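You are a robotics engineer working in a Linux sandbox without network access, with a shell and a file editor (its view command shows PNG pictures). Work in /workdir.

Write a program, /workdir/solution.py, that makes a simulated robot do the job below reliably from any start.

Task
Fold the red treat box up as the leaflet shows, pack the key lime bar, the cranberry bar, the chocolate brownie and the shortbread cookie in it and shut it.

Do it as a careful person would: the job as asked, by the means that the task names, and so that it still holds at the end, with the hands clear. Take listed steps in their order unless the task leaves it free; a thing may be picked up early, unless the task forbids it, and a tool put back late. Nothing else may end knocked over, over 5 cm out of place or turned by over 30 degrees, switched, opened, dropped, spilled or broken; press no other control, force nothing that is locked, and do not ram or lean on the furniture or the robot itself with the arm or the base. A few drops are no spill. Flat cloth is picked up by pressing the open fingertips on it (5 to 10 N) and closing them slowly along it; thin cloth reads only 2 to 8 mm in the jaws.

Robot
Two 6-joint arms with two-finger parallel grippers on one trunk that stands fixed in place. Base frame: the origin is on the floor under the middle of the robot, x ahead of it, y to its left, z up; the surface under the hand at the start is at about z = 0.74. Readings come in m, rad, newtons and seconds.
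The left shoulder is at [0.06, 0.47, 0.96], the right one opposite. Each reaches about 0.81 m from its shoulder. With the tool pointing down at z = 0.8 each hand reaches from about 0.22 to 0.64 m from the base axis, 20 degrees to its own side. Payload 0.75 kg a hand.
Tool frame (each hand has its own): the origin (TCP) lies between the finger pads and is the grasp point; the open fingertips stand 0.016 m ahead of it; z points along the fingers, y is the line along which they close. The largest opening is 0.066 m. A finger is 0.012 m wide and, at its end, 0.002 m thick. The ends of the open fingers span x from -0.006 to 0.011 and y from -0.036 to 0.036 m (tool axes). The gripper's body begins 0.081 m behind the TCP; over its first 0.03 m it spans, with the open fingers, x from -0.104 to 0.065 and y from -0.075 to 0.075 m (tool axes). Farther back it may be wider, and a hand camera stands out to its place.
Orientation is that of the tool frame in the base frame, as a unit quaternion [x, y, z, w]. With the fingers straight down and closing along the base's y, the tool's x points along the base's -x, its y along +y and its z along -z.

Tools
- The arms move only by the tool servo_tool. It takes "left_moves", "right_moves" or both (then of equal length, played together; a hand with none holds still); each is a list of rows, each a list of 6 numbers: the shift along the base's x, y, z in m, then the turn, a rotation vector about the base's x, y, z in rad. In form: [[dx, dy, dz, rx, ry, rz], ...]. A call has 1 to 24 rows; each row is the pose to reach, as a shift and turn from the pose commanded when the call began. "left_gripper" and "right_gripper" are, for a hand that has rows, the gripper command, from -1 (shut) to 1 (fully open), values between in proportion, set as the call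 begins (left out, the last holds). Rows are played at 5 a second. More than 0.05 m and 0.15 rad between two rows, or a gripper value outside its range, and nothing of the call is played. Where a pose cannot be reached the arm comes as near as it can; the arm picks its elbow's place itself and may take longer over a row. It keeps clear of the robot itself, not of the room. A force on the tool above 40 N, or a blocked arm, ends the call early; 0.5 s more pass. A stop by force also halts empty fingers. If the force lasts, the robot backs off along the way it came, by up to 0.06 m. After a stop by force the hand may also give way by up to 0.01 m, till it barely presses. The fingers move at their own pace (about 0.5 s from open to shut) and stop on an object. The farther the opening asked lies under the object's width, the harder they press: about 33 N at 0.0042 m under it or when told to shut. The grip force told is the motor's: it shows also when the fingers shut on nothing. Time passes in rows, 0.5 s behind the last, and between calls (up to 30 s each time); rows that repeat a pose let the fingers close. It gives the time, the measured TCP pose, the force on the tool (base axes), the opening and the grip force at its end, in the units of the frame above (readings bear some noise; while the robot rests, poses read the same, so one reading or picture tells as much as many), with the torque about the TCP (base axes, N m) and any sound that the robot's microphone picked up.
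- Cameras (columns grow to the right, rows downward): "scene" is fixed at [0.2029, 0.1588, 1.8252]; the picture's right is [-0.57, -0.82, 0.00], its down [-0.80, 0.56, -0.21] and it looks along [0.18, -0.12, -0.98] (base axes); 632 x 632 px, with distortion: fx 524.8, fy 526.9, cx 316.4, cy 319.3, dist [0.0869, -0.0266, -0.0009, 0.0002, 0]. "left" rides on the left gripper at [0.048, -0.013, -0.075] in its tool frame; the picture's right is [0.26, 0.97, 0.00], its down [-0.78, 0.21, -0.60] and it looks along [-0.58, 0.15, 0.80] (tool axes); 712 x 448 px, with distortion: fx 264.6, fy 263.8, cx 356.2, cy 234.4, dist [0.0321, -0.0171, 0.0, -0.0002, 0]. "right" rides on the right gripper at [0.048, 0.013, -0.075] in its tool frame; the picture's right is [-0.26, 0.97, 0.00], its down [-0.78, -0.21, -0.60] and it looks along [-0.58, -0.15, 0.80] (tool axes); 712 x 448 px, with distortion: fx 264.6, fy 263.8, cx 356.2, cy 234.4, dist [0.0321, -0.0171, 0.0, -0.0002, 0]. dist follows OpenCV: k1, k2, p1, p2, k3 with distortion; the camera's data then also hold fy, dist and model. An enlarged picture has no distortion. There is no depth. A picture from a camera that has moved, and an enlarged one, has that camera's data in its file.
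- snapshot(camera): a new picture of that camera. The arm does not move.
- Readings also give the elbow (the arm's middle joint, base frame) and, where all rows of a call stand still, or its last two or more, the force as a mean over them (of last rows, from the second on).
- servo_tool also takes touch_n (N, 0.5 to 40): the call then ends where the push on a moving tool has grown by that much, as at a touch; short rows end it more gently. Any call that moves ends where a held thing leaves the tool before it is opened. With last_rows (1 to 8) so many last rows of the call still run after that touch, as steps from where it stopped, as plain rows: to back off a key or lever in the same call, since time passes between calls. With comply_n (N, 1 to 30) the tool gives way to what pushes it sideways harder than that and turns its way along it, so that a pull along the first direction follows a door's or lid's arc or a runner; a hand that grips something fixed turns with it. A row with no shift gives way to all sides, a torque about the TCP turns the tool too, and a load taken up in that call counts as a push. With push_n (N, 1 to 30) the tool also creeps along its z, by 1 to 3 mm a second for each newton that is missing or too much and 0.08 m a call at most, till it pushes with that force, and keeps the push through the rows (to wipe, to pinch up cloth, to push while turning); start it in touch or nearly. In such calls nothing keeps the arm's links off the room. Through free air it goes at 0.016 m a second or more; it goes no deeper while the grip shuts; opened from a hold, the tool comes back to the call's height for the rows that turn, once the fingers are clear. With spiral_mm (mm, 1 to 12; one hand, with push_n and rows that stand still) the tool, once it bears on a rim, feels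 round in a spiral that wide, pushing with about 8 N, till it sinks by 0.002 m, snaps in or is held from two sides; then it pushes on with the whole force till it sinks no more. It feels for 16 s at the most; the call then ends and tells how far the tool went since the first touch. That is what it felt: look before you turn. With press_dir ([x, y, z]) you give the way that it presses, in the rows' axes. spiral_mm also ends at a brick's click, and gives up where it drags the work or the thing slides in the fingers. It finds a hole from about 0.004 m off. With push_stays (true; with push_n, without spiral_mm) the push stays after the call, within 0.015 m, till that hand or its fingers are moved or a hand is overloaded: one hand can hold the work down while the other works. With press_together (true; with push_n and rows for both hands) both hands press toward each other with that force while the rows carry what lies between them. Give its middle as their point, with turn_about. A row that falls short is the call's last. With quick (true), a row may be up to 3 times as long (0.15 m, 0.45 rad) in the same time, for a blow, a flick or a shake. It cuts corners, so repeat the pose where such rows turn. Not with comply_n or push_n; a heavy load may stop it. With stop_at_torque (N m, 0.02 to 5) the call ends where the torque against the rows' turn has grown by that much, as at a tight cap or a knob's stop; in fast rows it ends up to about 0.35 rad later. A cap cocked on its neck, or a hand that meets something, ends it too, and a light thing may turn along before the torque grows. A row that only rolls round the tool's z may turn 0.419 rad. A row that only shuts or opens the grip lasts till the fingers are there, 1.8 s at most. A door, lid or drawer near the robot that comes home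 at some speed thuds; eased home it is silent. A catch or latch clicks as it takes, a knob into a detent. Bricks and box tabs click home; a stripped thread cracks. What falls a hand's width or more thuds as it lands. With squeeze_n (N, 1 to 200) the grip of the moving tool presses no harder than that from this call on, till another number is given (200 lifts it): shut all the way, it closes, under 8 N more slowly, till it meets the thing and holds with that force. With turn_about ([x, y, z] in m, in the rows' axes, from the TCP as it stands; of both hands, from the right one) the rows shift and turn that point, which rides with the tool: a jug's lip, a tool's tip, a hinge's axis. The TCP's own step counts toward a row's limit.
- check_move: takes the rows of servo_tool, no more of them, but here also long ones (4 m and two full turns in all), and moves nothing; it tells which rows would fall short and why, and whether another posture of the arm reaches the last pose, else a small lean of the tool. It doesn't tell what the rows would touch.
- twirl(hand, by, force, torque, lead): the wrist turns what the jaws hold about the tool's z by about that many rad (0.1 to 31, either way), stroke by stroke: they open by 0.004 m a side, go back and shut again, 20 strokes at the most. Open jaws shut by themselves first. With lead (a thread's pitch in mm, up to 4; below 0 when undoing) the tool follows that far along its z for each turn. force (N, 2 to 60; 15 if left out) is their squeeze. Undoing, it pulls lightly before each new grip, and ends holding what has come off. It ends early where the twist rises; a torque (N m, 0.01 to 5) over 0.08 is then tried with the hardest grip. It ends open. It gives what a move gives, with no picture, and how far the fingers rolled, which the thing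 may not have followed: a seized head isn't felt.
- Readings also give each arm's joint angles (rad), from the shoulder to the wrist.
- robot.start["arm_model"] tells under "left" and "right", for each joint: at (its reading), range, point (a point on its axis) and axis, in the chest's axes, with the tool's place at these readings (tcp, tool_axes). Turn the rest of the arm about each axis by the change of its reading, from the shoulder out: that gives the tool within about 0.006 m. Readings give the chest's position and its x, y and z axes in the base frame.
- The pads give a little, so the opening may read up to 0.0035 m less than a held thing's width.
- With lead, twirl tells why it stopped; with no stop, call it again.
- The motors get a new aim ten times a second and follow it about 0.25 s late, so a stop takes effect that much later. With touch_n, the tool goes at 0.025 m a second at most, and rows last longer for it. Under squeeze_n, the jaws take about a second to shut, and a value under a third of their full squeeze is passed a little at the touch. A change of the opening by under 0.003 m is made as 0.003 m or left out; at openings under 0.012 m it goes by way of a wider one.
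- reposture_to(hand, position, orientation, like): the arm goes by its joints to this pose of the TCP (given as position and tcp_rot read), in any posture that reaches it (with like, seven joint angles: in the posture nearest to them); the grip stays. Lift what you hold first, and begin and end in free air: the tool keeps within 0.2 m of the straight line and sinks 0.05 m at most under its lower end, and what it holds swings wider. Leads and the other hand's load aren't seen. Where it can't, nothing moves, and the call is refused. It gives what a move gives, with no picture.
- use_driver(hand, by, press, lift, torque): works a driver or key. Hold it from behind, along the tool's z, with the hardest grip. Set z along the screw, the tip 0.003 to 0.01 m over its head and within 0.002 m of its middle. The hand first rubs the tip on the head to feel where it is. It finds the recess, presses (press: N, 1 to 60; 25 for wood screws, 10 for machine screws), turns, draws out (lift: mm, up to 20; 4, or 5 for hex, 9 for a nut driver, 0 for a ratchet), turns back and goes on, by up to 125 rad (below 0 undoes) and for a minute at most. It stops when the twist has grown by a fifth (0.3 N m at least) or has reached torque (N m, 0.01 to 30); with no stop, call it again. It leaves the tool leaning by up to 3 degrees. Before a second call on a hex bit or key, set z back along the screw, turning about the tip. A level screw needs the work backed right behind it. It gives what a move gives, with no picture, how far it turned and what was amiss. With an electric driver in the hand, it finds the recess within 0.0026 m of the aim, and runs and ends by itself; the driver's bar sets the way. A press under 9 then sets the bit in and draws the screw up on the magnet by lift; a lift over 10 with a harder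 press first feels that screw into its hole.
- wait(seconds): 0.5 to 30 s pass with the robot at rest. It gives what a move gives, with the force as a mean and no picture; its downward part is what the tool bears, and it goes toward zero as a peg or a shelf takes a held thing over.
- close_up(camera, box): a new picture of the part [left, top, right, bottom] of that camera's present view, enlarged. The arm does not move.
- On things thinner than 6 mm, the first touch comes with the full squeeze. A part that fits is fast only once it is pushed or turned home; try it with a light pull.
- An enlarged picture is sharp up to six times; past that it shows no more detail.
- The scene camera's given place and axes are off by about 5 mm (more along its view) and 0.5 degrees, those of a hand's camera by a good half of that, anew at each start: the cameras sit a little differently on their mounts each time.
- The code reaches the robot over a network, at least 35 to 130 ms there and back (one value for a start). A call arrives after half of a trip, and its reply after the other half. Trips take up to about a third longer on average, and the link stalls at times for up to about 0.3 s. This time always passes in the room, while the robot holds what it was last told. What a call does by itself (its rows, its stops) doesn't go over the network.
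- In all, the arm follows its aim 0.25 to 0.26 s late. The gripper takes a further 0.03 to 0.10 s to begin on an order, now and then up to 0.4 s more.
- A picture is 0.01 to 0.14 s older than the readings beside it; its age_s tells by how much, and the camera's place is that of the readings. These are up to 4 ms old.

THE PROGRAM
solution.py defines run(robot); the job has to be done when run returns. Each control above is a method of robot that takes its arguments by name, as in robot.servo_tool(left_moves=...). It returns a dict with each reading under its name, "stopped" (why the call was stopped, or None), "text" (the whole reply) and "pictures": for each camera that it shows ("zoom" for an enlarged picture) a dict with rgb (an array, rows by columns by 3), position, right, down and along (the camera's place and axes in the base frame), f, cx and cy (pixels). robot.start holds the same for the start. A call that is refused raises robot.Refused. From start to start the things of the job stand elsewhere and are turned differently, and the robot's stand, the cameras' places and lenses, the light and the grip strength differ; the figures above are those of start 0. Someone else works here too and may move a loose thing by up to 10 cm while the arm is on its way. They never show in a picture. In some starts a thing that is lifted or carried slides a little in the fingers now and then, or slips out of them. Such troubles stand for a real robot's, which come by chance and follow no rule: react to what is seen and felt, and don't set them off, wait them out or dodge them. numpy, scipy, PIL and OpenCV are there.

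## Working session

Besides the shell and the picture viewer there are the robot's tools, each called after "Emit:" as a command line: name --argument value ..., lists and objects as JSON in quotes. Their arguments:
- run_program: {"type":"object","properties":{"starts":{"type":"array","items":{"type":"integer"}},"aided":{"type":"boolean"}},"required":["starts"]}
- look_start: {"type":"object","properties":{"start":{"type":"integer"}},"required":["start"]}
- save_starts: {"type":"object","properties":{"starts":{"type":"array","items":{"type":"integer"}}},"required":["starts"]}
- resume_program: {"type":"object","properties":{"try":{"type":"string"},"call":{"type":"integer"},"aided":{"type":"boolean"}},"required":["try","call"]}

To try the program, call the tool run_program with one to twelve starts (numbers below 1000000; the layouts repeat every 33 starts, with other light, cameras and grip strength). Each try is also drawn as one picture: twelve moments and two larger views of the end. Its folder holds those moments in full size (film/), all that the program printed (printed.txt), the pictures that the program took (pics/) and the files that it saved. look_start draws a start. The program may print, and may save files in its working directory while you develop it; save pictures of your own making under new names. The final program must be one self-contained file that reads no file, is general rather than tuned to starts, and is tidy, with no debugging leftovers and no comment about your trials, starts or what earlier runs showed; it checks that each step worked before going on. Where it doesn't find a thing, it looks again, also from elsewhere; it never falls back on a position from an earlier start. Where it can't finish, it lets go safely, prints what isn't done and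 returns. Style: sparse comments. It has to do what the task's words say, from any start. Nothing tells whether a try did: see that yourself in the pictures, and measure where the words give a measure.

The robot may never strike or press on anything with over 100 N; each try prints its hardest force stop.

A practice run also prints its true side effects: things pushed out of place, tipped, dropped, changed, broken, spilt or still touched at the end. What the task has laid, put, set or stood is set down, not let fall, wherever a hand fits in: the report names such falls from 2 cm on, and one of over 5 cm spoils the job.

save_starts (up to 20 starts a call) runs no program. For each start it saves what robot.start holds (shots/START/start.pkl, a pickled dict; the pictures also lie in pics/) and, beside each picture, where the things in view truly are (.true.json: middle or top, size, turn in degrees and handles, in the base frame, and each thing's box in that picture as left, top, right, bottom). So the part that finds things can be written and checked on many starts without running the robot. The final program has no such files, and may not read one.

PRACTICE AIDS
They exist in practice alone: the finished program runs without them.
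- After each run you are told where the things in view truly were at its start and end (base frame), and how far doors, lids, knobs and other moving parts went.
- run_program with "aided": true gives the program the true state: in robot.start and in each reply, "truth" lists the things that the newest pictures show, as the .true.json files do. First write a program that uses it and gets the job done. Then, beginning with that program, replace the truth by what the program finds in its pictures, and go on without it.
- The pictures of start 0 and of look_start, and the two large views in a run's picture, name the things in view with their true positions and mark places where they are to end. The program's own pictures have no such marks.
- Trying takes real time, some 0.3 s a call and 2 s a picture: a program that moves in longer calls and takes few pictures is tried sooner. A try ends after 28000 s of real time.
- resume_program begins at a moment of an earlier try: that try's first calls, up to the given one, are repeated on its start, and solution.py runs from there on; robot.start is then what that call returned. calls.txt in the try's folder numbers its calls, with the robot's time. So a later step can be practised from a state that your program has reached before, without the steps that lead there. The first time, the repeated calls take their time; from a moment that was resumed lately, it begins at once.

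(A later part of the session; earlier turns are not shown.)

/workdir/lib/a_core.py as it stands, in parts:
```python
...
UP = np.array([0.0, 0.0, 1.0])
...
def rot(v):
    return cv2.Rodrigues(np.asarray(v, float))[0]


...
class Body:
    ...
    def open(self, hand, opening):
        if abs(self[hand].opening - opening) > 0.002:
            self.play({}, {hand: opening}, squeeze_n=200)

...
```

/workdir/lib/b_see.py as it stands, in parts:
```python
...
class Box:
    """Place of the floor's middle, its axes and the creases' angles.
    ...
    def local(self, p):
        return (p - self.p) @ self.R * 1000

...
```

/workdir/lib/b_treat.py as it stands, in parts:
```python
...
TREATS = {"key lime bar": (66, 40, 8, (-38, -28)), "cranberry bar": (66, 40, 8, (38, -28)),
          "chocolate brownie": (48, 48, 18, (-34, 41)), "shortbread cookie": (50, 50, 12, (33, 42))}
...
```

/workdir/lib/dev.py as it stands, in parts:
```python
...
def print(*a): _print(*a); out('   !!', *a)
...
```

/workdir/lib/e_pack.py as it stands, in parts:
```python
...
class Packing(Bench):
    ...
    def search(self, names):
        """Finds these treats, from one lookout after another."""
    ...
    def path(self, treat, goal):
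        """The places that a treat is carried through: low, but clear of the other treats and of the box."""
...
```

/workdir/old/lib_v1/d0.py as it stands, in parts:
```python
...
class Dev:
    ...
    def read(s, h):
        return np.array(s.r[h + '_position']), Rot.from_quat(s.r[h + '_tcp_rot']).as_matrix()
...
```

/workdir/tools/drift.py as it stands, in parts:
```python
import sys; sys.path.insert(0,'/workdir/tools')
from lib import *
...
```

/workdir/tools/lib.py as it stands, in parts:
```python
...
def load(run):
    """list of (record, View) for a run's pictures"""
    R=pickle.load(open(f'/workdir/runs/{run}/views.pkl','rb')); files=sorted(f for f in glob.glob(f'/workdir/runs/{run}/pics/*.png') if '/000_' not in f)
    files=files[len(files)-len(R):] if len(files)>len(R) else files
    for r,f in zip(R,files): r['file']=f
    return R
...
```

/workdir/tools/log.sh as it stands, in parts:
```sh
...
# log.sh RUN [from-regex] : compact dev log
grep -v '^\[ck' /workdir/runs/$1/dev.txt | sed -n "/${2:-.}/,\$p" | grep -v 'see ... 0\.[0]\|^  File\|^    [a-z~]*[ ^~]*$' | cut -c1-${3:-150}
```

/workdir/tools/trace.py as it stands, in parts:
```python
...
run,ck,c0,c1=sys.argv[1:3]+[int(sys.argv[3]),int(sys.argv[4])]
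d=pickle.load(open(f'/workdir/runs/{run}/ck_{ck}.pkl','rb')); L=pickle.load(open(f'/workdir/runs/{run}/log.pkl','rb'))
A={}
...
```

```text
truly, parts that move: red treat box left lid wing turns from 90 (shut) to 0 (open) degrees: 0 at the start, 0 to 158.5 on the way, 93.6 at the end; red treat box front wall turns from 90 (shut) to 0 (open) degrees: -0 at the start, -0.3 to 90.6 on the way, 89.4 at the end; red treat box wall top turns from 90 (shut) to 0 (open) degrees: -0 at the start, -0.7 to 98.3 on the way, 94 at the end; red treat box left back ear turns from 90 (shut) to 0 (open) degrees: 0 at the start, -63.7 to 159.2 on the way, 90.6 at the end; red treat box left front ear turns from 90 (shut) to 0 (open) degrees: -0 at the start, -63.7 to 148.7 on the way, 89.6 at the end; red treat box inner wall turns from 90 (shut) to 0 (open) degrees: 0 at the start, 0 to 110.4 on the way, 85.1 at the end; red treat box left side turns from 90 (shut) to 0 (open) degrees: 0 at the start, 0 to 156.3 on the way, 89.7 at the end; red treat box lid turns from 90 (shut) to 0 (open) degrees: 0 at the start, -1.3 to 92.6 on the way, 92.6 at the end
DONE shut c648 t1218

start 89: the program ran to its end; ended at 952 s after 490 calls; force stops 0; side effects: none; picture: runs/068_start89/film.png
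truly, at the start (base frame, m): red treat box middle [0.409, 0.093, 0.741], turned 166.0 degrees; key lime bar middle [0.37, 0.394, 0.749], turned 153.0 degrees; red treat box inside top [0.409, 0.091, 0.743], turned 166.0 degrees; cranberry bar middle [0.494, 0.35, 0.749], turned -138.0 degrees; chocolate brownie middle [0.679, 0.306, 0.749], turned 147.0 degrees; shortbread cookie middle [0.489, -0.384, 0.749], turned 28.0 degrees; red treat box lid middle [0.36, -0.107, 0.741], turned to 0.0 degrees (shut 90.0, open 0.0); red treat box back wall middle [0.384, -0.01, 0.741], turned to -0.0 degrees (shut 90.0, open 0.0); red treat box right lid wing middle [0.261, -0.086, 0.741], turned to 0.0 degrees (shut 90.0, open 0.0); red treat box right back ear middle [0.277, 0.018, 0.741], turned to 0.0 degrees (shut 90.0, open 0.0); red treat box left lid wing middle [0.456, -0.134, 0.741], turned to 0.0 degrees (shut 90.0, open 0.0); red treat box lid flap middle [0.336, -0.2, 0.741], turned to 0.0 degrees (shut 90.0, open 0.0); red treat box left back ear middle [0.491, -0.036, 0.741], turned to 0.0 degrees (shut 90.0, open 0.0); red treat box right side middle [0.302, 0.12, 0.741], turned to 0.0 degrees (shut 90.0, open 0.0); red treat box right front ear middle [0.328, 0.224, 0.741], turned to -0.0 degrees (shut 90.0, open 0.0); red treat box left side middle [0.517, 0.066, 0.741], turned to 0.0 degrees (shut 90.0, open 0.0)
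truly, at the end (base frame, m): red treat box middle [0.431, 0.102, 0.741], turned -175.0 degrees; key lime bar middle [0.463, 0.142, 0.752], turned -85.0 degrees; red treat box inside top [0.431, 0.1, 0.743], turned -175.0 degrees; cranberry bar middle [0.388, 0.131, 0.752], turned -87.0 degrees; chocolate brownie middle [0.465, 0.064, 0.752], turned 95.0 degrees; shortbread cookie middle [0.399, 0.051, 0.752], turned -51.0 degrees; red treat box wall top middle [0.424, 0.18, 0.789], turned to 93.7 degrees (shut 90.0, open 0.0); red treat box lid flap middle [0.424, 0.171, 0.782], turned to 90.0 degrees (shut 90.0, open 0.0); red treat box front wall middle [0.423, 0.183, 0.766], turned to 89.4 degrees (shut 90.0, open 0.0); red treat box inner wall middle [0.424, 0.176, 0.765], turned to 85.5 degrees (shut 90.0, open 0.0); red treat box right front ear middle [0.367, 0.175, 0.766], turned to 89.6 degrees (shut 90.0, open 0.0); red treat box left front ear middle [0.48, 0.185, 0.765], turned to 89.6 degrees (shut 90.0, open 0.0); red treat box lid middle [0.431, 0.094, 0.796], turned to 88.3 degrees (shut 90.0, open 0.0); red treat box right lid wing middle [0.35, 0.091, 0.778], turned to 93.4 degrees (shut 90.0, open 0.0); red treat box left lid wing middle [0.51, 0.106, 0.778], turned to 97.0 degrees (shut 90.0, open 0.0); red treat box right side middle [0.344, 0.094, 0.766], turned to 89.6 degrees (shut 90.0, open 0.0)
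truly, parts that move: red treat box lid turns from 90 (shut) to 0 (open) degrees: 0 at the start, -1.2 to 88.8 on the way, 88.3 at the end; red treat box back wall turns from 90 (shut) to 0 (open) degrees: -0 at the start, -1 to 90.5 on the way, 87 at the end; red treat box right lid wing turns from 90 (shut) to 0 (open) degrees: 0 at the start, 0 to 162.8 on the way, 93.4 at the end; red treat box right back ear turns from 90 (shut) to 0 (open) degrees: 0 at the start, -50.5 to 158.2 on the way, 89.4 at the end; red treat box left lid wing turns from 90 (shut) to 0 (open) degrees: 0 at the start, 0 to 165 on the way, 97 at the end; red treat box lid flap turns from 90 (shut) to 0 (open) degrees: 0 at the start, 0 to 123.1 on the way, 90 at the end; red treat box left back ear turns from 90 (shut) to 0 (open) degrees: 0 at the start, -64.4 to 151.7 on the way, 89.4 at the end; red treat box right side turns from 90 (shut) to 0 (open) degrees: 0 at the start, 0 to 152.3 on the way, 89.6 at the end
pack the shortbread cookie: the shortbread cookie is no longer seen in its place
DONE shut c490 t952

start 161: the program ran to its end; ended at 1122 s after 608 calls; force stops 0; side effects: none; picture: runs/068_start161/film.png
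truly, at the start (base frame, m): red treat box middle [0.419, 0.009, 0.741], turned -19.0 degrees; key lime bar middle [0.555, 0.346, 0.749], turned -1.0 degrees; red treat box inside top [0.42, 0.011, 0.743], turned -19.0 degrees; cranberry bar middle [0.722, 0.178, 0.749], turned -80.0 degrees; chocolate brownie middle [0.313, 0.301, 0.749], turned -35.0 degrees; shortbread cookie middle [0.519, -0.442, 0.749], turned -125.0 degrees; red treat box front wall middle [0.386, -0.091, 0.741], turned to -0.0 degrees (shut 90.0, open 0.0); red treat box wall top middle [0.377, -0.117, 0.741], turned to -0.0 degrees (shut 90.0, open 0.0); red treat box inner wall middle [0.368, -0.143, 0.741], turned to 0.0 degrees (shut 90.0, open 0.0); red treat box left front ear middle [0.28, -0.057, 0.741], turned to -0.0 degrees (shut 90.0, open 0.0); red treat box left back ear middle [0.348, 0.144, 0.741], turned to 0.0 degrees (shut 90.0, open 0.0); red treat box left lid wing middle [0.391, 0.24, 0.741], turned to 0.0 degrees (shut 90.0, open 0.0); red treat box back wall middle [0.453, 0.109, 0.741], turned to -0.0 degrees (shut 90.0, open 0.0); red treat box lid middle [0.485, 0.204, 0.741], turned to 0.0 degrees (shut 90.0, open 0.0); red treat box left side middle [0.315, 0.044, 0.741], turned to 0.0 degrees (shut 90.0, open 0.0); red treat box right front ear middle [0.49, -0.128, 0.741], turned to -0.0 degrees (shut 90.0, open 0.0)
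truly, at the end (base frame, m): red treat box middle [0.431, -0.103, 0.741], turned -3.0 degrees; key lime bar middle [0.464, -0.135, 0.752], turned -93.0 degrees; red treat box inside top [0.431, -0.101, 0.743], turned -3.0 degrees; cranberry bar middle [0.389, -0.127, 0.752], turned 87.0 degrees; chocolate brownie middle [0.462, -0.068, 0.752], turned -94.0 degrees; red treat box wall top middle [0.426, -0.181, 0.789], turned to 94.2 degrees (shut 90.0, open 0.0); red treat box front wall middle [0.426, -0.185, 0.766], turned to 89.4 degrees (shut 90.0, open 0.0); red treat box left front ear middle [0.369, -0.178, 0.765], turned to 89.6 degrees (shut 90.0, open 0.0); red treat box inner wall middle [0.426, -0.178, 0.765], turned to 84.9 degrees (shut 90.0, open 0.0); red treat box lid flap middle [0.427, -0.173, 0.766], turned to 85.8 degrees (shut 90.0, open 0.0); red treat box right front ear middle [0.483, -0.185, 0.765], turned to 89.6 degrees (shut 90.0, open 0.0); red treat box lid middle [0.431, -0.096, 0.788], turned to 93.9 degrees (shut 90.0, open 0.0); red treat box left lid wing middle [0.35, -0.094, 0.769], turned to 93.1 degrees (shut 90.0, open 0.0); red treat box left side middle [0.345, -0.098, 0.766], turned to 90.8 degrees (shut 90.0, open 0.0); red treat box right lid wing middle [0.512, -0.103, 0.769], turned to 94.4 degrees (shut 90.0, open 0.0); red treat box right side middle [0.517, -0.108, 0.766], turned to 90.1 degrees (shut 90.0, open 0.0)
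truly, parts that move: red treat box front wall turns from 90 (shut) to 0 (open) degrees: -0 at the start, -0.3 to 90.6 on the way, 89.4 at the end; red treat box wall top turns from 90 (shut) to 0 (open) degrees: -0 at the start, -0.4 to 98.8 on the way, 94.2 at the end; red treat box inner wall turns from 90 (shut) to 0 (open) degrees: 0 at the start, 0 to 108.3 on the way, 84.9 at the end; red treat box left front ear turns from 90 (shut) to 0 (open) degrees: -0 at the start, -55.1 to 148.3 on the way, 89.6 at the end; red treat box left back ear turns from 90 (shut) to 0 (open) degrees: 0 at the start, -55 to 157.5 on the way, 89.5 at the end; red treat box left lid wing turns from 90 (shut) to 0 (open) degrees: 0 at the start, 0 to 157.9 on the way, 93.1 at the end; red treat box back wall turns from 90 (shut) to 0 (open) degrees: -0 at the start, -0.7 to 90.6 on the way, 87.5 at the end; red treat box lid turns from 90 (shut) to 0 (open) degrees: 0 at the start, -1.2 to 93.9 on the way, 93.9 at the end
DONE shut c608 t1122

start 53: the program ran to its end; ended at 1110 s after 594 calls; force stops 0; side effects: none; picture: runs/068_start53/film.png
truly, at the start (base frame, m): red treat box middle [0.416, 0.151, 0.741], turned 174.0 degrees; key lime bar middle [0.747, 0.373, 0.749], turned -113.0 degrees; red treat box inside top [0.416, 0.149, 0.743], turned 174.0 degrees; cranberry bar middle [0.344, 0.405, 0.749], turned 119.0 degrees; chocolate brownie middle [0.636, 0.335, 0.749], turned 142.0 degrees; shortbread cookie middle [0.462, -0.278, 0.749], turned -145.0 degrees; red treat box right front ear middle [0.318, 0.27, 0.741], turned to -0.0 degrees (shut 90.0, open 0.0); red treat box right lid wing middle [0.294, -0.047, 0.741], turned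 to 0.0 degrees (shut 90.0, open 0.0); red treat box wall top middle [0.431, 0.283, 0.741], turned to -0.0 degrees (shut 90.0, open 0.0); red treat box front wall middle [0.428, 0.256, 0.741], turned to -0.0 degrees (shut 90.0, open 0.0); red treat box inner wall middle [0.434, 0.31, 0.741], turned to 0.0 degrees (shut 90.0, open 0.0); red treat box right back ear middle [0.295, 0.058, 0.741], turned to 0.0 degrees (shut 90.0, open 0.0); red treat box right side middle [0.306, 0.163, 0.741], turned to 0.0 degrees (shut 90.0, open 0.0); red treat box lid middle [0.394, -0.054, 0.741], turned to 0.0 degrees (shut 90.0, open 0.0); red treat box back wall middle [0.405, 0.046, 0.741], turned to -0.0 degrees (shut 90.0, open 0.0); red treat box lid flap middle [0.384, -0.15, 0.741], turned to 0.0 degrees (shut 90.0, open 0.0)
truly, at the end (base frame, m): red treat box middle [0.416, 0.101, 0.741], turned 179.0 degrees; key lime bar middle [0.45, 0.131, 0.752], turned 89.0 degrees; red treat box inside top [0.416, 0.099, 0.743], turned 179.0 degrees; cranberry bar middle [0.376, 0.126, 0.752], turned 88.0 degrees; chocolate brownie middle [0.446, 0.06, 0.752], turned 90.0 degrees; shortbread cookie middle [0.378, 0.06, 0.752], turned -144.0 degrees; red treat box wall top middle [0.417, 0.18, 0.789], turned to 94.1 degrees (shut 90.0, open 0.0); red treat box front wall middle [0.417, 0.183, 0.766], turned to 89.4 degrees (shut 90.0, open 0.0); red treat box right front ear middle [0.359, 0.18, 0.766], turned to 89.6 degrees (shut 90.0, open 0.0); red treat box lid flap middle [0.417, 0.171, 0.769], turned to 86.8 degrees (shut 90.0, open 0.0); red treat box inner wall middle [0.417, 0.176, 0.765], turned to 85.0 degrees (shut 90.0, open 0.0); red treat box left front ear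 middle [0.474, 0.179, 0.766], turned to 89.6 degrees (shut 90.0, open 0.0); red treat box lid middle [0.416, 0.094, 0.789], turned to 92.9 degrees (shut 90.0, open 0.0); flashlight battery middle [0.546, 0.58, 0.889], turned -90.0 degrees; red treat box right lid wing middle [0.335, 0.098, 0.771], turned to 93.9 degrees (shut 90.0, open 0.0); red treat box right side middle [0.329, 0.102, 0.766], turned to 89.7 degrees (shut 90.0, open 0.0)
truly, parts that move: red treat box right front ear turns from 90 (shut) to 0 (open) degrees: -0 at the start, -42.5 to 149.6 on the way, 89.6 at the end; red treat box right lid wing turns from 90 (shut) to 0 (open) degrees: 0 at the start, 0 to 162 on the way, 93.9 at the end; red treat box wall top turns from 90 (shut) to 0 (open) degrees: -0 at the start, -4.1 to 98 on the way, 94.1 at the end; red treat box front wall turns from 90 (shut) to 0 (open) degrees: -0 at the start, -2 to 90.6 on the way, 89.4 at the end; red treat box inner wall turns from 90 (shut) to 0 (open) degrees: 0 at the start, 0 to 109.7 on the way, 85 at the end; red treat box right back ear turns from 90 (shut) to 0 (open) degrees: 0 at the start, -42.5 to 158.1 on the way, 90.6 at the end; red treat box right side turns from 90 (shut) to 0 (open) degrees: 0 at the start, 0 to 150.2 on the way, 89.7 at the end; red treat box lid turns from 90 (shut) to 0 (open) degrees: 0 at the start, -1.2 to 92.9 on the way, 92.9 at the end
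pack the cranberry bar: the cranberry bar is no longer seen in its place
DONE shut c594 t1110

start 54: the program ran to its end; ended at 1065 s after 585 calls; force stops 0; side effects: none; picture: runs/068_start54/film.png
truly, at the start (base frame, m): red treat box middle [0.445, 0.084, 0.741], turned -171.0 degrees; key lime bar middle [0.472, 0.388, 0.749], turned -11.0 degrees; red treat box inside top [0.445, 0.082, 0.743], turned -171.0 degrees; cranberry bar middle [0.586, 0.421, 0.749], turned -168.0 degrees; chocolate brownie middle [0.705, 0.269, 0.749], turned -99.0 degrees; shortbread cookie middle [0.501, -0.311, 0.749], turned -157.0 degrees; red treat box right back ear middle [0.351, -0.036, 0.741], turned to 0.0 degrees (shut 90.0, open 0.0); red treat box right side middle [0.335, 0.068, 0.741], turned to 0.0 degrees (shut 90.0, open 0.0); red treat box right lid wing middle [0.376, -0.138, 0.741], turned to 0.0 degrees (shut 90.0, open 0.0); red treat box back wall middle [0.46, -0.021, 0.741], turned to -0.0 degrees (shut 90.0, open 0.0); red treat box lid middle [0.475, -0.12, 0.741], turned to 0.0 degrees (shut 90.0, open 0.0); red treat box right front ear middle [0.319, 0.174, 0.741], turned to -0.0 degrees (shut 90.0, open 0.0); red treat box left back ear middle [0.57, -0.004, 0.741], turned to 0.0 degrees (shut 90.0, open 0.0); red treat box lid flap middle [0.49, -0.215, 0.741], turned to 0.0 degrees (shut 90.0, open 0.0); red treat box front wall middle [0.429, 0.189, 0.741], turned to -0.0 degrees (shut 90.0, open 0.0); red treat box left lid wing middle [0.575, -0.108, 0.741], turned to 0.0 degrees (shut 90.0, open 0.0)
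truly, at the end (base frame, m): red treat box middle [0.41, 0.092, 0.741], turned -178.0 degrees; key lime bar middle [0.445, 0.12, 0.752], turned -88.0 degrees; red treat box inside top [0.41, 0.09, 0.743], turned -178.0 degrees; cranberry bar middle [0.368, 0.116, 0.752], turned 91.0 degrees; chocolate brownie middle [0.443, 0.051, 0.752], turned -87.0 degrees; shortbread cookie middle [0.374, 0.052, 0.752], turned -154.0 degrees; red treat box wall top middle [0.407, 0.17, 0.789], turned to 94.3 degrees (shut 90.0, open 0.0); red treat box front wall middle [0.407, 0.174, 0.766], turned to 89.4 degrees (shut 90.0, open 0.0); red treat box inner wall middle [0.407, 0.167, 0.765], turned to 84.8 degrees (shut 90.0, open 0.0); red treat box lid flap middle [0.407, 0.162, 0.769], turned to 86.8 degrees (shut 90.0, open 0.0); red treat box right front ear middle [0.35, 0.168, 0.766], turned to 89.6 degrees (shut 90.0, open 0.0); red treat box left front ear middle [0.464, 0.173, 0.765], turned to 89.6 degrees (shut 90.0, open 0.0); flashlight battery middle [0.546, 0.58, 0.889], turned -90.0 degrees; red treat box lid middle [0.411, 0.085, 0.789], turned to 92.9 degrees (shut 90.0, open 0.0); red treat box left lid wing middle [0.491, 0.091, 0.771], turned to 93.4 degrees (shut 90.0, open 0.0); red treat box right lid wing middle [0.33, 0.084, 0.771], turned to 93.3 degrees (shut 90.0, open 0.0)
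truly, parts that move: red treat box right back ear turns from 90 (shut) to 0 (open) degrees: 0 at the start, -51.8 to 158.7 on the way, 90.4 at the end; red treat box right side turns from 90 (shut) to 0 (open) degrees: 0 at the start, 0 to 152.8 on the way, 89.7 at the end; red treat box right lid wing turns from 90 (shut) to 0 (open) degrees: 0 at the start, 0 to 157.5 on the way, 93.3 at the end; red treat box back wall turns from 90 (shut) to 0 (open) degrees: -0 at the start, -1 to 90.5 on the way, 87.5 at the end; red treat box lid turns from 90 (shut) to 0 (open) degrees: 0 at the start, -1.2 to 92.9 on the way, 92.9 at the end; red treat box right front ear turns from 90 (shut) to 0 (open) degrees: -0 at the start, -51.8 to 149.3 on the way, 89.6 at the end; red treat box left back ear turns from 90 (shut) to 0 (open) degrees: 0 at the start, -74.4 to 153.9 on the way, 90.1 at the end; red treat box lid flap turns from 90 (shut) to 0 (open) degrees: 0 at the start, 0 to 117.3 on the way, 86.8 at the end
DONE shut c584 t1065

start 55: the program ran to its end; ended at 1024 s after 535 calls; force stops 0; side effects: none; picture: runs/068_start55/film.png
truly, at the start (base frame, m): red treat box middle [0.42, 0.052, 0.741], turned 159.0 degrees; key lime bar middle [0.337, 0.34, 0.749], turned 49.0 degrees; red treat box inside top [0.419, 0.05, 0.743], turned 159.0 degrees; cranberry bar middle [0.617, 0.373, 0.749], turned -34.0 degrees; chocolate brownie middle [0.497, 0.425, 0.749], turned 105.0 degrees; shortbread cookie middle [0.378, -0.378, 0.749], turned 162.0 degrees; flashlight battery middle [0.546, 0.58, 0.889], turned -90.0 degrees; red treat box right back ear middle [0.279, -0.007, 0.741], turned to 0.0 degrees (shut 90.0, open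 0.0); red treat box inner wall middle [0.477, 0.201, 0.741], turned to 0.0 degrees (shut 90.0, open 0.0); red treat box right front ear middle [0.355, 0.191, 0.741], turned to -0.0 degrees (shut 90.0, open 0.0); red treat box right lid wing middle [0.251, -0.108, 0.741], turned to 0.0 degrees (shut 90.0, open 0.0); red treat box wall top middle [0.468, 0.176, 0.741], turned to -0.0 degrees (shut 90.0, open 0.0); red treat box back wall middle [0.382, -0.047, 0.741], turned to -0.0 degrees (shut 90.0, open 0.0); red treat box right side middle [0.317, 0.091, 0.741], turned to 0.0 degrees (shut 90.0, open 0.0); red treat box lid middle [0.346, -0.141, 0.741], turned to 0.0 degrees (shut 90.0, open 0.0); red treat box front wall middle [0.458, 0.15, 0.741], turned to -0.0 degrees (shut 90.0, open 0.0)
truly, at the end (base frame, m): red treat box middle [0.42, 0.104, 0.741], turned 180.0 degrees; key lime bar middle [0.455, 0.138, 0.752], turned 89.0 degrees; red treat box inside top [0.42, 0.103, 0.743], turned 180.0 degrees; cranberry bar middle [0.376, 0.132, 0.752], turned -91.0 degrees; chocolate brownie middle [0.449, 0.066, 0.752], turned 1.0 degrees; shortbread cookie middle [0.386, 0.058, 0.752], turned 72.0 degrees; red treat box wall top middle [0.42, 0.183, 0.789], turned to 94.0 degrees (shut 90.0, open 0.0); red treat box front wall middle [0.42, 0.186, 0.766], turned to 89.4 degrees (shut 90.0, open 0.0); red treat box lid flap middle [0.42, 0.175, 0.769], turned to 86.7 degrees (shut 90.0, open 0.0); red treat box inner wall middle [0.42, 0.179, 0.765], turned to 85.1 degrees (shut 90.0, open 0.0); red treat box right front ear middle [0.363, 0.183, 0.766], turned to 89.6 degrees (shut 90.0, open 0.0); red treat box left front ear middle [0.477, 0.183, 0.766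], turned to 89.6 degrees (shut 90.0, open 0.0); red treat box lid middle [0.42, 0.097, 0.789], turned to 92.9 degrees (shut 90.0, open 0.0); flashlight battery middle [0.546, 0.58, 0.889], turned -90.0 degrees; red treat box right lid wing middle [0.339, 0.101, 0.771], turned to 93.5 degrees (shut 90.0, open 0.0); red treat box right side middle [0.333, 0.105, 0.766], turned to 89.7 degrees (shut 90.0, open 0.0)
truly, parts that move: red treat box right back ear turns from 90 (shut) to 0 (open) degrees: 0 at the start, -38.9 to 158.2 on the way, 89.5 at the end; red treat box inner wall turns from 90 (shut) to 0 (open) degrees: 0 at the start, 0 to 110.3 on the way, 85.1 at the end; red treat box right front ear turns from 90 (shut) to 0 (open) degrees: -0 at the start, -38.9 to 151.3 on the way, 89.6 at the end; red treat box right lid wing turns from 90 (shut) to 0 (open) degrees: 0 at the start, 0 to 160.7 on the way, 93.5 at the end; red treat box wall top turns from 90 (shut) to 0 (open) degrees: -0 at the start, -2 to 98.1 on the way, 94 at the end; red treat box back wall turns from 90 (shut) to 0 (open) degrees: -0 at the start, -0.9 to 90.6 on the way, 87.4 at the end; red treat box right side turns from 90 (shut) to 0 (open) degrees: 0 at the start, 0 to 149.3 on the way, 89.7 at the end; red treat box lid turns from 90 (shut) to 0 (open) degrees: 0 at the start, -1.2 to 93 on the way, 92.9 at the end
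DONE shut c535 t1024

start 57: the program ran to its end; ended at 1015 s after 530 calls; force stops 0; side effects: none; picture: runs/068_start57/film.png
truly, at the start (base frame, m): red treat box middle [0.413, 0.057, 0.741], turned 165.0 degrees; key lime bar middle [0.546, 0.358, 0.749], turned 42.0 degrees; red treat box inside top [0.412, 0.055, 0.743], turned 165.0 degrees; cranberry bar middle [0.454, 0.304, 0.749], turned 34.0 degrees; chocolate brownie middle [0.713, 0.329, 0.749], turned 146.0 degrees; shortbread cookie middle [0.453, -0.398, 0.749], turned -180.0 degrees; red treat box back wall middle [0.386, -0.046, 0.741], turned to -0.0 degrees (shut 90.0, open 0.0); red treat box inner wall middle [0.453, 0.211, 0.741], turned to 0.0 degrees (shut 90.0, open 0.0); red treat box lid middle [0.36, -0.143, 0.741], turned to 0.0 degrees (shut 90.0, open 0.0); red treat box right back ear middle [0.279, -0.017, 0.741], turned to 0.0 degrees (shut 90.0, open 0.0); red treat box wall top middle [0.446, 0.185, 0.741], turned to -0.0 degrees (shut 90.0, open 0.0); red treat box right lid wing middle [0.262, -0.12, 0.741], turned to 0.0 degrees (shut 90.0, open 0.0); red treat box right front ear middle [0.333, 0.189, 0.741], turned to -0.0 degrees (shut 90.0, open 0.0); red treat box front wall middle [0.44, 0.159, 0.741], turned to -0.0 degrees (shut 90.0, open 0.0); red treat box left back ear middle [0.493, -0.073, 0.741], turned to 0.0 degrees (shut 90.0, open 0.0); red treat box left lid wing middle [0.457, -0.171, 0.741], turned to 0.0 degrees (shut 90.0, open 0.0)
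truly, at the end (base frame, m): red treat box middle [0.414, 0.1, 0.741], turned -179.0 degrees; key lime bar middle [0.447, 0.13, 0.752], turned 91.0 degrees; red treat box inside top [0.414, 0.098, 0.743], turned -179.0 degrees; cranberry bar middle [0.373, 0.128, 0.752], turned -90.0 degrees; chocolate brownie middle [0.445, 0.059, 0.752], turned -179.0 degrees; shortbread cookie middle [0.379, 0.057, 0.752], turned -58.0 degrees; red treat box wall top middle [0.413, 0.179, 0.789], turned to 94.1 degrees (shut 90.0, open 0.0); red treat box front wall middle [0.413, 0.182, 0.766], turned to 89.4 degrees (shut 90.0, open 0.0); red treat box lid flap middle [0.413, 0.17, 0.769], turned to 86.8 degrees (shut 90.0, open 0.0); red treat box inner wall middle [0.413, 0.175, 0.765], turned to 85.0 degrees (shut 90.0, open 0.0); red treat box right front ear middle [0.355, 0.178, 0.766], turned to 89.6 degrees (shut 90.0, open 0.0); red treat box left front ear middle [0.469, 0.179, 0.765], turned to 89.6 degrees (shut 90.0, open 0.0); red treat box lid middle [0.414, 0.093, 0.789], turned to 92.8 degrees (shut 90.0, open 0.0); red treat box right lid wing middle [0.333, 0.095, 0.771], turned to 93.6 degrees (shut 90.0, open 0.0); red treat box right side middle [0.327, 0.099, 0.766], turned to 89.7 degrees (shut 90.0, open 0.0); red treat box left lid wing middle [0.494, 0.097, 0.771], turned to 96.9 degrees (shut 90.0, open 0.0)
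truly, parts that move: red treat box back wall turns from 90 (shut) to 0 (open) degrees: -0 at the start, -1.2 to 90.5 on the way, 87.5 at the end; red treat box inner wall turns from 90 (shut) to 0 (open) degrees: 0 at the start, 0 to 108.6 on the way, 85 at the end; red treat box lid turns from 90 (shut) to 0 (open) degrees: 0 at the start, -1.2 to 92.8 on the way, 92.8 at the end; red treat box right back ear turns from 90 (shut) to 0 (open) degrees: 0 at the start, -38.5 to 156.8 on the way, 90.5 at the end; red treat box wall top turns from 90 (shut) to 0 (open) degrees: -0 at the start, -3.8 to 98.3 on the way, 94.1 at the end; red treat box right lid wing turns from 90 (shut) to 0 (open) degrees: 0 at the start, 0 to 163 on the way, 93.6 at the end; red treat box right front ear turns from 90 (shut) to 0 (open) degrees: -0 at the start, -38.5 to 152 on the way, 89.6 at the end; red treat box front wall turns from 90 (shut) to 0 (open) degrees: -0 at the start, -1.8 to 90.7 on the way, 89.4 at the end
DONE shut c530 t1015

start 59: the program ran to its end; ended at 932 s after 492 calls; force stops 0; side effects: none; picture: runs/068_start59/film.png
truly, at the start (base frame, m): red treat box middle [0.455, 0.048, 0.741], turned -180.0 degrees; key lime bar middle [0.584, 0.413, 0.749], turned 76.0 degrees; red treat box inside top [0.455, 0.046, 0.743], turned -180.0 degrees; cranberry bar middle [0.376, 0.361, 0.749], turned -111.0 degrees; chocolate brownie middle [0.531, 0.327, 0.749], turned -143.0 degrees; shortbread cookie middle [0.614, -0.302, 0.749], turned -97.0 degrees; red treat box right back ear middle [0.345, -0.058, 0.741], turned to 0.0 degrees (shut 90.0, open 0.0); red treat box right side middle [0.344, 0.047, 0.741], turned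 to 0.0 degrees (shut 90.0, open 0.0); red treat box right lid wing middle [0.356, -0.162, 0.741], turned to 0.0 degrees (shut 90.0, open 0.0); red treat box back wall middle [0.455, -0.058, 0.741], turned to -0.0 degrees (shut 90.0, open 0.0); red treat box lid middle [0.456, -0.158, 0.741], turned to 0.0 degrees (shut 90.0, open 0.0); red treat box right front ear middle [0.344, 0.155, 0.741], turned to -0.0 degrees (shut 90.0, open 0.0); red treat box inner wall middle [0.454, 0.208, 0.741], turned to 0.0 degrees (shut 90.0, open 0.0); red treat box wall top middle [0.454, 0.181, 0.741], turned to -0.0 degrees (shut 90.0, open 0.0); red treat box front wall middle [0.454, 0.154, 0.741], turned to -0.0 degrees (shut 90.0, open 0.0); red treat box lid flap middle [0.457, -0.254, 0.741], turned to 0.0 degrees (shut 90.0, open 0.0)
truly, at the end (base frame, m): red treat box middle [0.424, 0.108, 0.741], turned -176.0 degrees; key lime bar middle [0.458, 0.134, 0.752], turned -86.0 degrees; red treat box inside top [0.425, 0.106, 0.743], turned -176.0 degrees; cranberry bar middle [0.38, 0.138, 0.752], turned -87.0 degrees; chocolate brownie middle [0.46, 0.069, 0.752], turned -175.0 degrees; shortbread cookie middle [0.392, 0.061, 0.752], turned -93.0 degrees; red treat box wall top middle [0.418, 0.186, 0.789], turned to 94.1 degrees (shut 90.0, open 0.0); red treat box front wall middle [0.418, 0.19, 0.766], turned to 89.4 degrees (shut 90.0, open 0.0); red treat box lid flap middle [0.419, 0.178, 0.77], turned to 86.9 degrees (shut 90.0, open 0.0); red treat box inner wall middle [0.419, 0.182, 0.765], turned to 85.1 degrees (shut 90.0, open 0.0); red treat box right front ear middle [0.361, 0.182, 0.766], turned to 89.6 degrees (shut 90.0, open 0.0); red treat box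 left front ear middle [0.476, 0.191, 0.766], turned to 89.6 degrees (shut 90.0, open 0.0); red treat box lid middle [0.425, 0.101, 0.789], turned to 92.7 degrees (shut 90.0, open 0.0); red treat box right lid wing middle [0.344, 0.098, 0.771], turned to 93.6 degrees (shut 90.0, open 0.0); red treat box right side middle [0.338, 0.101, 0.766], turned to 89.7 degrees (shut 90.0, open 0.0); red treat box left lid wing middle [0.505, 0.11, 0.771], turned to 93.8 degrees (shut 90.0, open 0.0)
truly, parts that move: red treat box right back ear turns from 90 (shut) to 0 (open) degrees: 0 at the start, -51.1 to 155.5 on the way, 89.4 at the end; red treat box right side turns from 90 (shut) to 0 (open) degrees: 0 at the start, 0 to 152.4 on the way, 89.7 at the end; red treat box right lid wing turns from 90 (shut) to 0 (open) degrees: 0 at the start, 0 to 160.4 on the way, 93.6 at the end; red treat box back wall turns from 90 (shut) to 0 (open) degrees: -0 at the start, -0.7 to 90.5 on the way, 87.4 at the end; red treat box lid turns from 90 (shut) to 0 (open) degrees: 0 at the start, -1.3 to 92.7 on the way, 92.7 at the end; red treat box right front ear turns from 90 (shut) to 0 (open) degrees: -0 at the start, -51.1 to 147.1 on the way, 89.6 at the end; red treat box inner wall turns from 90 (shut) to 0 (open) degrees: 0 at the start, 0 to 110.9 on the way, 85.1 at the end; red treat box wall top turns from 90 (shut) to 0 (open) degrees: -0 at the start, -3.3 to 98.3 on the way, 94.1 at the end
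DONE shut c492 t932

start 60: the program ran to its end; ended at 977 s after 524 calls; force stops 0; side effects: none; picture: runs/068_start60/film.png
truly, at the start (base frame, m): red treat box middle [0.426, 0.049, 0.741], turned 153.0 degrees; key lime bar middle [0.458, 0.347, 0.749], turned -166.0 degrees; red treat box inside top [0.425, 0.048, 0.743], turned 153.0 degrees; cranberry bar middle [0.375, 0.383, 0.749], turned 85.0 degrees; chocolate brownie middle [0.551, 0.34, 0.749], turned -134.0 degrees; shortbread cookie middle [0.537, -0.326, 0.749], turned -107.0 degrees; red treat box right front ear middle [0.376, 0.195, 0.741], turned to -0.0 degrees (shut 90.0, open 0.0); red treat box right lid wing middle [0.242, -0.092, 0.741], turned to 0.0 degrees (shut 90.0, open 0.0); red treat box right back ear middle [0.28, 0.005, 0.741], turned to 0.0 degrees (shut 90.0, open 0.0); red treat box lid middle [0.333, -0.135, 0.741], turned to -0.0 degrees (shut 90.0, open 0.0); red treat box back wall middle [0.378, -0.045, 0.741], turned to -0.0 degrees (shut 90.0, open 0.0); red treat box right side middle [0.327, 0.099, 0.741], turned to 0.0 degrees (shut 90.0, open 0.0); red treat box wall top middle [0.486, 0.168, 0.741], turned to -0.0 degrees (shut 90.0, open 0.0); red treat box front wall middle [0.474, 0.144, 0.741], turned to -0.0 degrees (shut 90.0, open 0.0); red treat box inner wall middle [0.498, 0.192, 0.741], turned to 0.0 degrees (shut 90.0, open 0.0); red treat box lid flap middle [0.29, -0.221, 0.741], turned to 0.0 degrees (shut 90.0, open 0.0)
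truly, at the end (base frame, m): red treat box middle [0.42, 0.094, 0.741], turned -180.0 degrees; key lime bar middle [0.452, 0.125, 0.752], turned -91.0 degrees; red treat box inside top [0.42, 0.092, 0.743], turned -180.0 degrees; cranberry bar middle [0.378, 0.12, 0.752], turned 91.0 degrees; chocolate brownie middle [0.45, 0.05, 0.752], turned 180.0 degrees; shortbread cookie middle [0.383, 0.049, 0.752], turned -106.0 degrees; red treat box wall top middle [0.419, 0.172, 0.789], turned to 94.5 degrees (shut 90.0, open 0.0); red treat box front wall middle [0.419, 0.176, 0.766], turned to 89.4 degrees (shut 90.0, open 0.0); red treat box lid flap middle [0.419, 0.164, 0.773], turned to 87.9 degrees (shut 90.0, open 0.0); red treat box right front ear middle [0.362, 0.172, 0.766], turned to 89.6 degrees (shut 90.0, open 0.0); red treat box inner wall middle [0.419, 0.168, 0.765], turned to 84.6 degrees (shut 90.0, open 0.0); red treat box left front ear middle [0.477, 0.172, 0.766], turned to 89.6 degrees (shut 90.0, open 0.0); red treat box lid middle [0.42, 0.087, 0.791], turned to 91.5 degrees (shut 90.0, open 0.0); flashlight battery middle [0.546, 0.58, 0.889], turned -90.0 degrees; red treat box right lid wing middle [0.339, 0.09, 0.773], turned to 93.6 degrees (shut 90.0, open 0.0); red treat box right side middle [0.333, 0.093, 0.766], turned to 89.7 degrees (shut 90.0, open 0.0)
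truly, parts that move: red treat box right front ear turns from 90 (shut) to 0 (open) degrees: -0 at the start, -44.2 to 150.4 on the way, 89.6 at the end; red treat box right lid wing turns from 90 (shut) to 0 (open) degrees: 0 at the start, 0 to 161.2 on the way, 93.6 at the end; red treat box right back ear turns from 90 (shut) to 0 (open) degrees: 0 at the start, -44.1 to 157.1 on the way, 90.3 at the end; red treat box lid turns from 90 (shut) to 0 (open) degrees: -0 at the start, -1.2 to 91.5 on the way, 91.5 at the end; red treat box back wall turns from 90 (shut) to 0 (open) degrees: -0 at the start, -0.6 to 90.5 on the way, 87.4 at the end; red treat box right side turns from 90 (shut) to 0 (open) degrees: 0 at the start, 0 to 150.6 on the way, 89.7 at the end; red treat box wall top turns from 90 (shut) to 0 (open) degrees: -0 at the start, -0.2 to 98.2 on the way, 94.5 at the end; red treat box front wall turns from 90 (shut) to 0 (open) degrees: -0 at the start, -0.3 to 90.6 on the way, 89.4 at the end
fold the far side up: the left hand cannot reach [0.536 0.112 0.751]
fold the far side up: the left hand cannot reach [0.536 0.113 0.751]
DONE shut c524 t977

start 61: the program ran to its end; ended at 1216 s after 631 calls; force stops 0; side effects: none; picture: runs/068_start61/film.png
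truly, at the start (base frame, m): red treat box middle [0.457, 0.074, 0.741], turned 144.0 degrees; key lime bar middle [0.352, 0.331, 0.749], turned -45.0 degrees; red treat box inside top [0.456, 0.072, 0.743], turned 144.0 degrees; cranberry bar middle [0.46, 0.427, 0.749], turned 82.0 degrees; chocolate brownie middle [0.538, 0.4, 0.749], turned 108.0 degrees; shortbread cookie middle [0.593, -0.325, 0.749], turned 58.0 degrees; red treat box right front ear middle [0.431, 0.226, 0.741], turned to -0.0 degrees (shut 90.0, open 0.0); red treat box lid middle [0.335, -0.093, 0.741], turned to -0.0 degrees (shut 90.0, open 0.0); red treat box back wall middle [0.394, -0.012, 0.741], turned to -0.0 degrees (shut 90.0, open 0.0); red treat box right lid wing middle [0.252, -0.036, 0.741], turned to 0.0 degrees (shut 90.0, open 0.0); red treat box right back ear middle [0.306, 0.054, 0.741], turned to 0.0 degrees (shut 90.0, open 0.0); red treat box right side middle [0.367, 0.139, 0.741], turned to 0.0 degrees (shut 90.0, open 0.0); red treat box left lid wing middle [0.414, -0.154, 0.741], turned to 0.0 degrees (shut 90.0, open 0.0); red treat box left back ear middle [0.484, -0.076, 0.741], turned to 0.0 degrees (shut 90.0, open 0.0); red treat box lid flap middle [0.278, -0.17, 0.741], turned to 0.0 degrees (shut 90.0, open 0.0); flashlight battery middle [0.546, 0.58, 0.889], turned -90.0 degrees
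truly, at the end (base frame, m): red treat box middle [0.419, 0.101, 0.741], turned -178.0 degrees; key lime bar middle [0.453, 0.126, 0.752], turned -88.0 degrees; red treat box inside top [0.419, 0.099, 0.743], turned -178.0 degrees; cranberry bar middle [0.377, 0.127, 0.752], turned -91.0 degrees; chocolate brownie middle [0.451, 0.066, 0.752], turned 92.0 degrees; shortbread cookie middle [0.385, 0.056, 0.752], turned 60.0 degrees; red treat box wall top middle [0.417, 0.179, 0.789], turned to 94.5 degrees (shut 90.0, open 0.0); red treat box front wall middle [0.417, 0.183, 0.766], turned to 89.4 degrees (shut 90.0, open 0.0); red treat box lid flap middle [0.417, 0.171, 0.77], turned to 87.3 degrees (shut 90.0, open 0.0); red treat box inner wall middle [0.417, 0.176, 0.765], turned to 84.7 degrees (shut 90.0, open 0.0); red treat box right front ear middle [0.36, 0.178, 0.766], turned to 89.6 degrees (shut 90.0, open 0.0); red treat box left front ear middle [0.475, 0.181, 0.766], turned to 89.6 degrees (shut 90.0, open 0.0); red treat box lid middle [0.42, 0.094, 0.79], turned to 92.3 degrees (shut 90.0, open 0.0); red treat box right lid wing middle [0.339, 0.095, 0.771], turned to 93.7 degrees (shut 90.0, open 0.0); red treat box right side middle [0.333, 0.099, 0.766], turned to 89.7 degrees (shut 90.0, open 0.0); red treat box left lid wing middle [0.499, 0.099, 0.771], turned to 96.8 degrees (shut 90.0, open 0.0)
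truly, parts that move: red treat box right front ear turns from 90 (shut) to 0 (open) degrees: -0 at the start, -32.7 to 151.5 on the way, 89.6 at the end; red treat box lid turns from 90 (shut) to 0 (open) degrees: -0 at the start, -1.2 to 92.3 on the way, 92.3 at the end; red treat box back wall turns from 90 (shut) to 0 (open) degrees: -0 at the start, -1.3 to 90.5 on the way, 87.5 at the end; red treat box right lid wing turns from 90 (shut) to 0 (open) degrees: 0 at the start, 0 to 160.9 on the way, 93.7 at the end; red treat box right back ear turns from 90 (shut) to 0 (open) degrees: 0 at the start, -32.6 to 158.4 on the way, 90.7 at the end; red treat box right side turns from 90 (shut) to 0 (open) degrees: 0 at the start, 0 to 147.8 on the way, 89.7 at the end; red treat box left lid wing turns from 90 (shut) to 0 (open) degrees: 0 at the start, 0 to 163.6 on the way, 96.8 at the end; red treat box left back ear turns from 90 (shut) to 0 (open) degrees: 0 at the start, -56.8 to 153.4 on the way, 90.1 at the end
DONE shut c631 t1216
```

```bash
cd /workdir; cat > tools/inside.py <<'E'
import sys; sys.path.insert(0,'/workdir/tools')
from lib import *
import re
for r in sorted(sum([glob.glob(f'/workdir/runs/{p}_start*') for p in sys.argv[1:]],[])):
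    try: L=pickle.load(open(r+'/log.pkl','rb')); t=open(r+'/dev.txt').read(); n=int(re.search(r'ck shut: call (\d+)',t)[1])
    except Exception as e: continue
    T={}
    for _,_,rep in L[:n]:
        for x in rep.get('truth') or []: T[x['name']]=x
    b=T['red treat box']; rev=abs(b['yaw'])<90; B=Box([*b['centre'][:2],0.74],rot(UP*np.radians(b['yaw']))@np.diag([-1 if rev else 1,1,1]))
    o=''
    for name in TREATS:
        p=B.local(np.array(T[name]['centre'])); e=p[:2]-TREATS[name][3]; per=90 if 'brow' in name else 180
        o+=f" {name[:3]}({e[0]:3.0f},{e[1]:3.0f},{0 if 'cook' in name else (T[name]['yaw']-b['yaw']-90+per/2)%per-per/2:3.0f})"
    seen=re.findall(r'see (\w+) ([\d.]+) .*err\[(.*?)\] (\S+)',t[:t.index('ck shut')])[-4:]
    print(r[-12:],o,'|',' '.join(f"{a[0][:2]} {a[1][1:]}[{','.join(x.rstrip('.') for x in a[2].split())}]" for a in seen))
E
python3 tools/inside.py 061 067 068; sed -n '/PACK THE CRANBERRY/,/PACK THE CHOC/p' runs/068_start95/dev.txt | cut -c1-150;  sed -n '/PACK THE KEY/,/PACK THE CRAN/p' runs/068_start89/dev.txt | cut -c1-150
```

```text
/061_start34  key(  3,  1, -1) cra(  3,  6, -1) cho(  2, -1, -1) sho(  3,  4,  0) | ch .66[1,-1] cr .32[-2,-2] ke .78[1,-4] sh .50[-2,1]
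/061_start35  key(  4,  2, -1) cra(  2, -2, -1) cho(  2,  8, -1) sho(  2,  1,  0) | ch .71[2,-0] cr .32[0,-2] ke .57[2,-1] sh .52[0,-0]
/061_start37  key(  1,  2, -1) cra(  2,  1, -1) cho(  4,  3,  0) sho(  2, -1,  0) | ch .72[2,-2] cr .30[-2,-2] ke .77[1,-2] sh .56[-3,-1]
/061_start38  key(  2,  3, -1) cra(  4,  4, -1) cho(  3,  0,  0) sho(  3, -0,  0) | ch .67[1,3] cr .31[-2,-0] ke .68[0,-1] sh .56[-3,4]
/061_start42  key(  5,  3, -3) cra(  5,  4, -2) cho(  4, -3,  0) sho(  4,  3,  0) | ch .75[3,-1] cr .30[-0,-2] ke .73[2,-2] sh .51[-2,0]
/061_start43  key(  3,  5, -1) cra(  5,  2, -4) cho(  5,  2,  1) sho(  4,  3,  0) | ch .74[3,-1] cr .30[-1,-2] ke .79[1,-2] sh .52[-2,-1]
/061_start44  key(  2,  5, -1) cra(  1,  1,  0) cho(  5,  4,  0) sho(  4,  2,  0) | ch .70[3,0] cr .31[-0,-1] ke .76[2,-1] sh .54[-1,-1]
/061_start47  key(  3,  4, -1) cra(  3,  2, -2) cho(  2,  1,  0) sho(  3,  1,  0) | ch .70[1,0] cr .30[-1,0] ke .76[1,0] sh .55[-2,1]
/061_start50  key(  2, -0,  0) cra(  4,  2, -4) cho(  4,  2, -1) sho(  2,  2,  0) | ch .75[3,-4] cr .36[2,-5] ke .76[3,-3] sh .55[-0,-2]
067_start128  key(  4,  3,  3) cra(  3,  0,  2) cho(  8, -5,  0) sho(  6,  0,  0) | ch .61[2,-1] cr .30[-1,0] ke .66[-0,4] sh .56[-2,-1]
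/067_start58  key(  5,  4,  0) cra(  2,  6, -2) cho(  4,  2,  0) sho(  2,  4,  0) | ch .66[1,-1] cr .30[-2,-2] ke .77[-1,-1] sh .57[-3,1]
/067_start62  key(  2,  5,  1) cra(  3,  3,  3) cho(  3, 10,  1) sho(  6,  9,  0) | ch .74[1,1] cr .35[-3,-1] ke .71[-1,-3] sh .64[-2,-2]
068_start128  key(  1,  4,  1) cra(  2,  2,  3) cho(  5, -7,  0) sho(  5, -1,  0) | ch .63[1,-2] cr .31[-2,-1] ke .69[-1,-0] sh .54[-2,-1]
068_start161  key(  3, -0,  1) cra(  3,  3,  1) cho(  5, -4,  0) sho(  2,  1,  0) | ch .76[2,-1] cr .31[-1,-0] ke .73[2,4] sh .61[-1,-1]
/068_start53  key(  5, -2,  0) cra(  2,  4, -2) cho(  4,  0,  0) sho(  4, -1,  0) | ch .71[2,-2] cr .34[-1,-2] ke .73[1,-2] sh .62[-2,-2]
/068_start54  key(  1,  1,  0) cra(  3,  3, -1) cho(  2,  1,  0) sho(  4, -3,  0) | ch .73[2,1] cr .33[-1,-2] ke .76[1,-1] sh .56[-1,2]
/068_start55  key(  4, -5, -1) cra(  6,  2, -1) cho(  4, -3,  1) sho(  1,  5,  0) | ch .68[3,0] cr .29[-0,-1] ke .71[2,-2] sh .56[1,1]
/068_start56  key(  3,  4, -2) cra(  2, -3, -2) cho(  4,  4,  0) sho(  3, -3,  0) | ch .73[4,-1] cr .36[-0,-2] ke .75[3,-1] sh .69[1,-1]
/068_start57  key(  5,  0,  0) cra(  3,  1, -1) cho(  4,  1,  0) sho(  2,  1,  0) | ch .76[3,1] cr .29[-1,1] ke .71[3,2] sh .64[-0,2]
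/068_start59  key(  2,  6, -1) cra(  4, -4, -2) cho(  2, -1,  0) sho(  3,  2,  0) | ch .72[2,-2] cr .34[-1,-1] ke .77[1,-3] sh .64[-1,0]
/068_start60  key(  5, -2, -2) cra(  3,  2,  1) cho(  5,  3,  0) sho(  4,  3,  0) | ch .72[2,-3] cr .31[-2,-2] ke .72[0,-0] sh .65[-2,-0]
/068_start61  key(  4,  6,  0) cra(  4,  2, -3) cho(  4, -5,  1) sho(  3,  2,  0) | ch .69[3,1] cr .29[-0,1] ke .81[3,0] sh .67[1,2]
/068_start89  key(  3, -8,  1) cra(  3, -4, -2) cho(  4, -1,  1) sho(  3,  5,  0) | ch .70[2,-1] cr .38[0,-1] ke .68[2,-5] sh .59[-1,-0]
/068_start95  key(  3,  2,  4) cra(  4,-10,  1) cho(  6, -4,  0) sho(  3, -0,  0) | ch .71[1,-1] cr .33[-2,-0] ke .77[-0,-0] sh .63[-1,-0]
c581 t1061 PACK THE CRANBERRY BAR
    plan front cra [ 0.54 -0.33] -> [ 0.373 -0.119] ((0, 8, 0), 67)
    c583 see cra 0.63 [ 0.536 -0.335]  err[-3. -1.] -1
    c583 see cho 0.00 [ 0.475 -0.337]  err[62. 36.] 41
    c583 see sho 0.00 [ 0.541 -0.312]  err[ 21. 132.] 0
    c585 see cra 0.62 [ 0.537 -0.334]  err[-2.  0.] -1
    c587 grip w39.1 g5.2
   c588 t1075  stopped in row 8 (right hand): the held thing left the tool; the commanded pose is now the measured one
    c589 grip w0.0 g0.0
   !! pack the cranberry bar: stopped in row 8 (right hand): the held thing left the tool; the commanded pose is now the measured one
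   c595 t1082 box(1,-11,-6.3) mm0.079 [95,95] nfe=90 ffe=90 front=89 top=94 inner=85 flap=72 nw=94 err(-1,2,-0.3)
    c598 see cra 0.57 [ 0.512 -0.31 ]  err[-8. -3.] -3
    plan front cra [ 0.512 -0.31 ] -> [ 0.373 -0.119] ((0, 0, 0), 63)
    c604 see cra 0.62 [ 0.518 -0.307]  err[-2.  0.] 0
    c604 see cho 0.00 [ 0.612 -0.212]  err[199. 161.] 17
    c604 see sho 0.00 [ 0.491 -0.298]  err[-29. 146.] 0
    c606 see cra 0.60 [ 0.519 -0.306]  err[-1.  1.] 0
    c608 grip w39.1 g3.8
   c609 t1103  stopped in row 11 (right hand): the held thing left the tool; the commanded pose is now the measured one
    c610 grip w0.0 g4.3
   !! pack the cranberry bar: stopped in row 11 (right hand): the held thing left the tool; the commanded pose is now the measured one
   c615 t1108 box(1,-12,-6.4) mm0.082 [95,95] nfe=90 ffe=90 front=89 top=94 inner=85 flap=72 nw=94 err(-1,3,-0.3)
    c617 see cra 0.38 [ 0.447 -0.23 ]  err[-10.  -6.] 0
    c619 see cra 0.56 [ 0.454 -0.226]  err[-3. -2.] 0
    plan front cra [ 0.454 -0.226] -> [ 0.373 -0.121] ((0, 0, 0), 33)
    c622 see cra 0.56 [ 0.455 -0.223]  err[-2.  1.] 0
    c622 see cho 0.00 [ 0.441 -0.128]  err[ 28. 245.] 17
    c622 see sho 0.03 [ 0.457 -0.155]  err[-63. 289.] 0
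    c624 see cra 0.56 [ 0.455 -0.222]  err[-2.  2.] 0
    c626 grip w39.1 g5.1
   c633 t1137 box(4,-2,-6.7) mm0.088 [95,95] nfe=90 ffe=90 front=89 top=93 inner=86 flap=72 nw=94 fw=94 err(-2,1,0.1)
[ck 633: call 633]
c633 t1137 PACK THE CHOCOLATE BROWNIE
c396 t775 PACK THE KEY LIME BAR
    plan front key [0.366 0.397] -> [0.466 0.131] ((0, 8, 0), -237)
    c398 see key 0.72 [0.367 0.395]  err[-3. -4.] 0
    c398 see cho 0.00 [0.433 0.387]  err[-246.   76.] 0
    c398 see cra 0.00 [0.435 0.397]  err[-59.  42.] 15
    c398 see sho 0.00 [0.405 0.384]  err[-84. 763.] 0
    c400 see key 0.69 [0.367 0.394]  err[-3. -5.] 0
    c402 grip w39.1 g3.6
   c411 t810 box(-17,-13,6.0) mm0.070 [95,95] ns=90 fs=91 nfe=90 ffe=90 front=89 top=94 inner=85 flap=72 nw=93 err(-1,-1,-0.5)
[ck 411: call 411]
c411 t810 PACK THE CRANBERRY BAR
```

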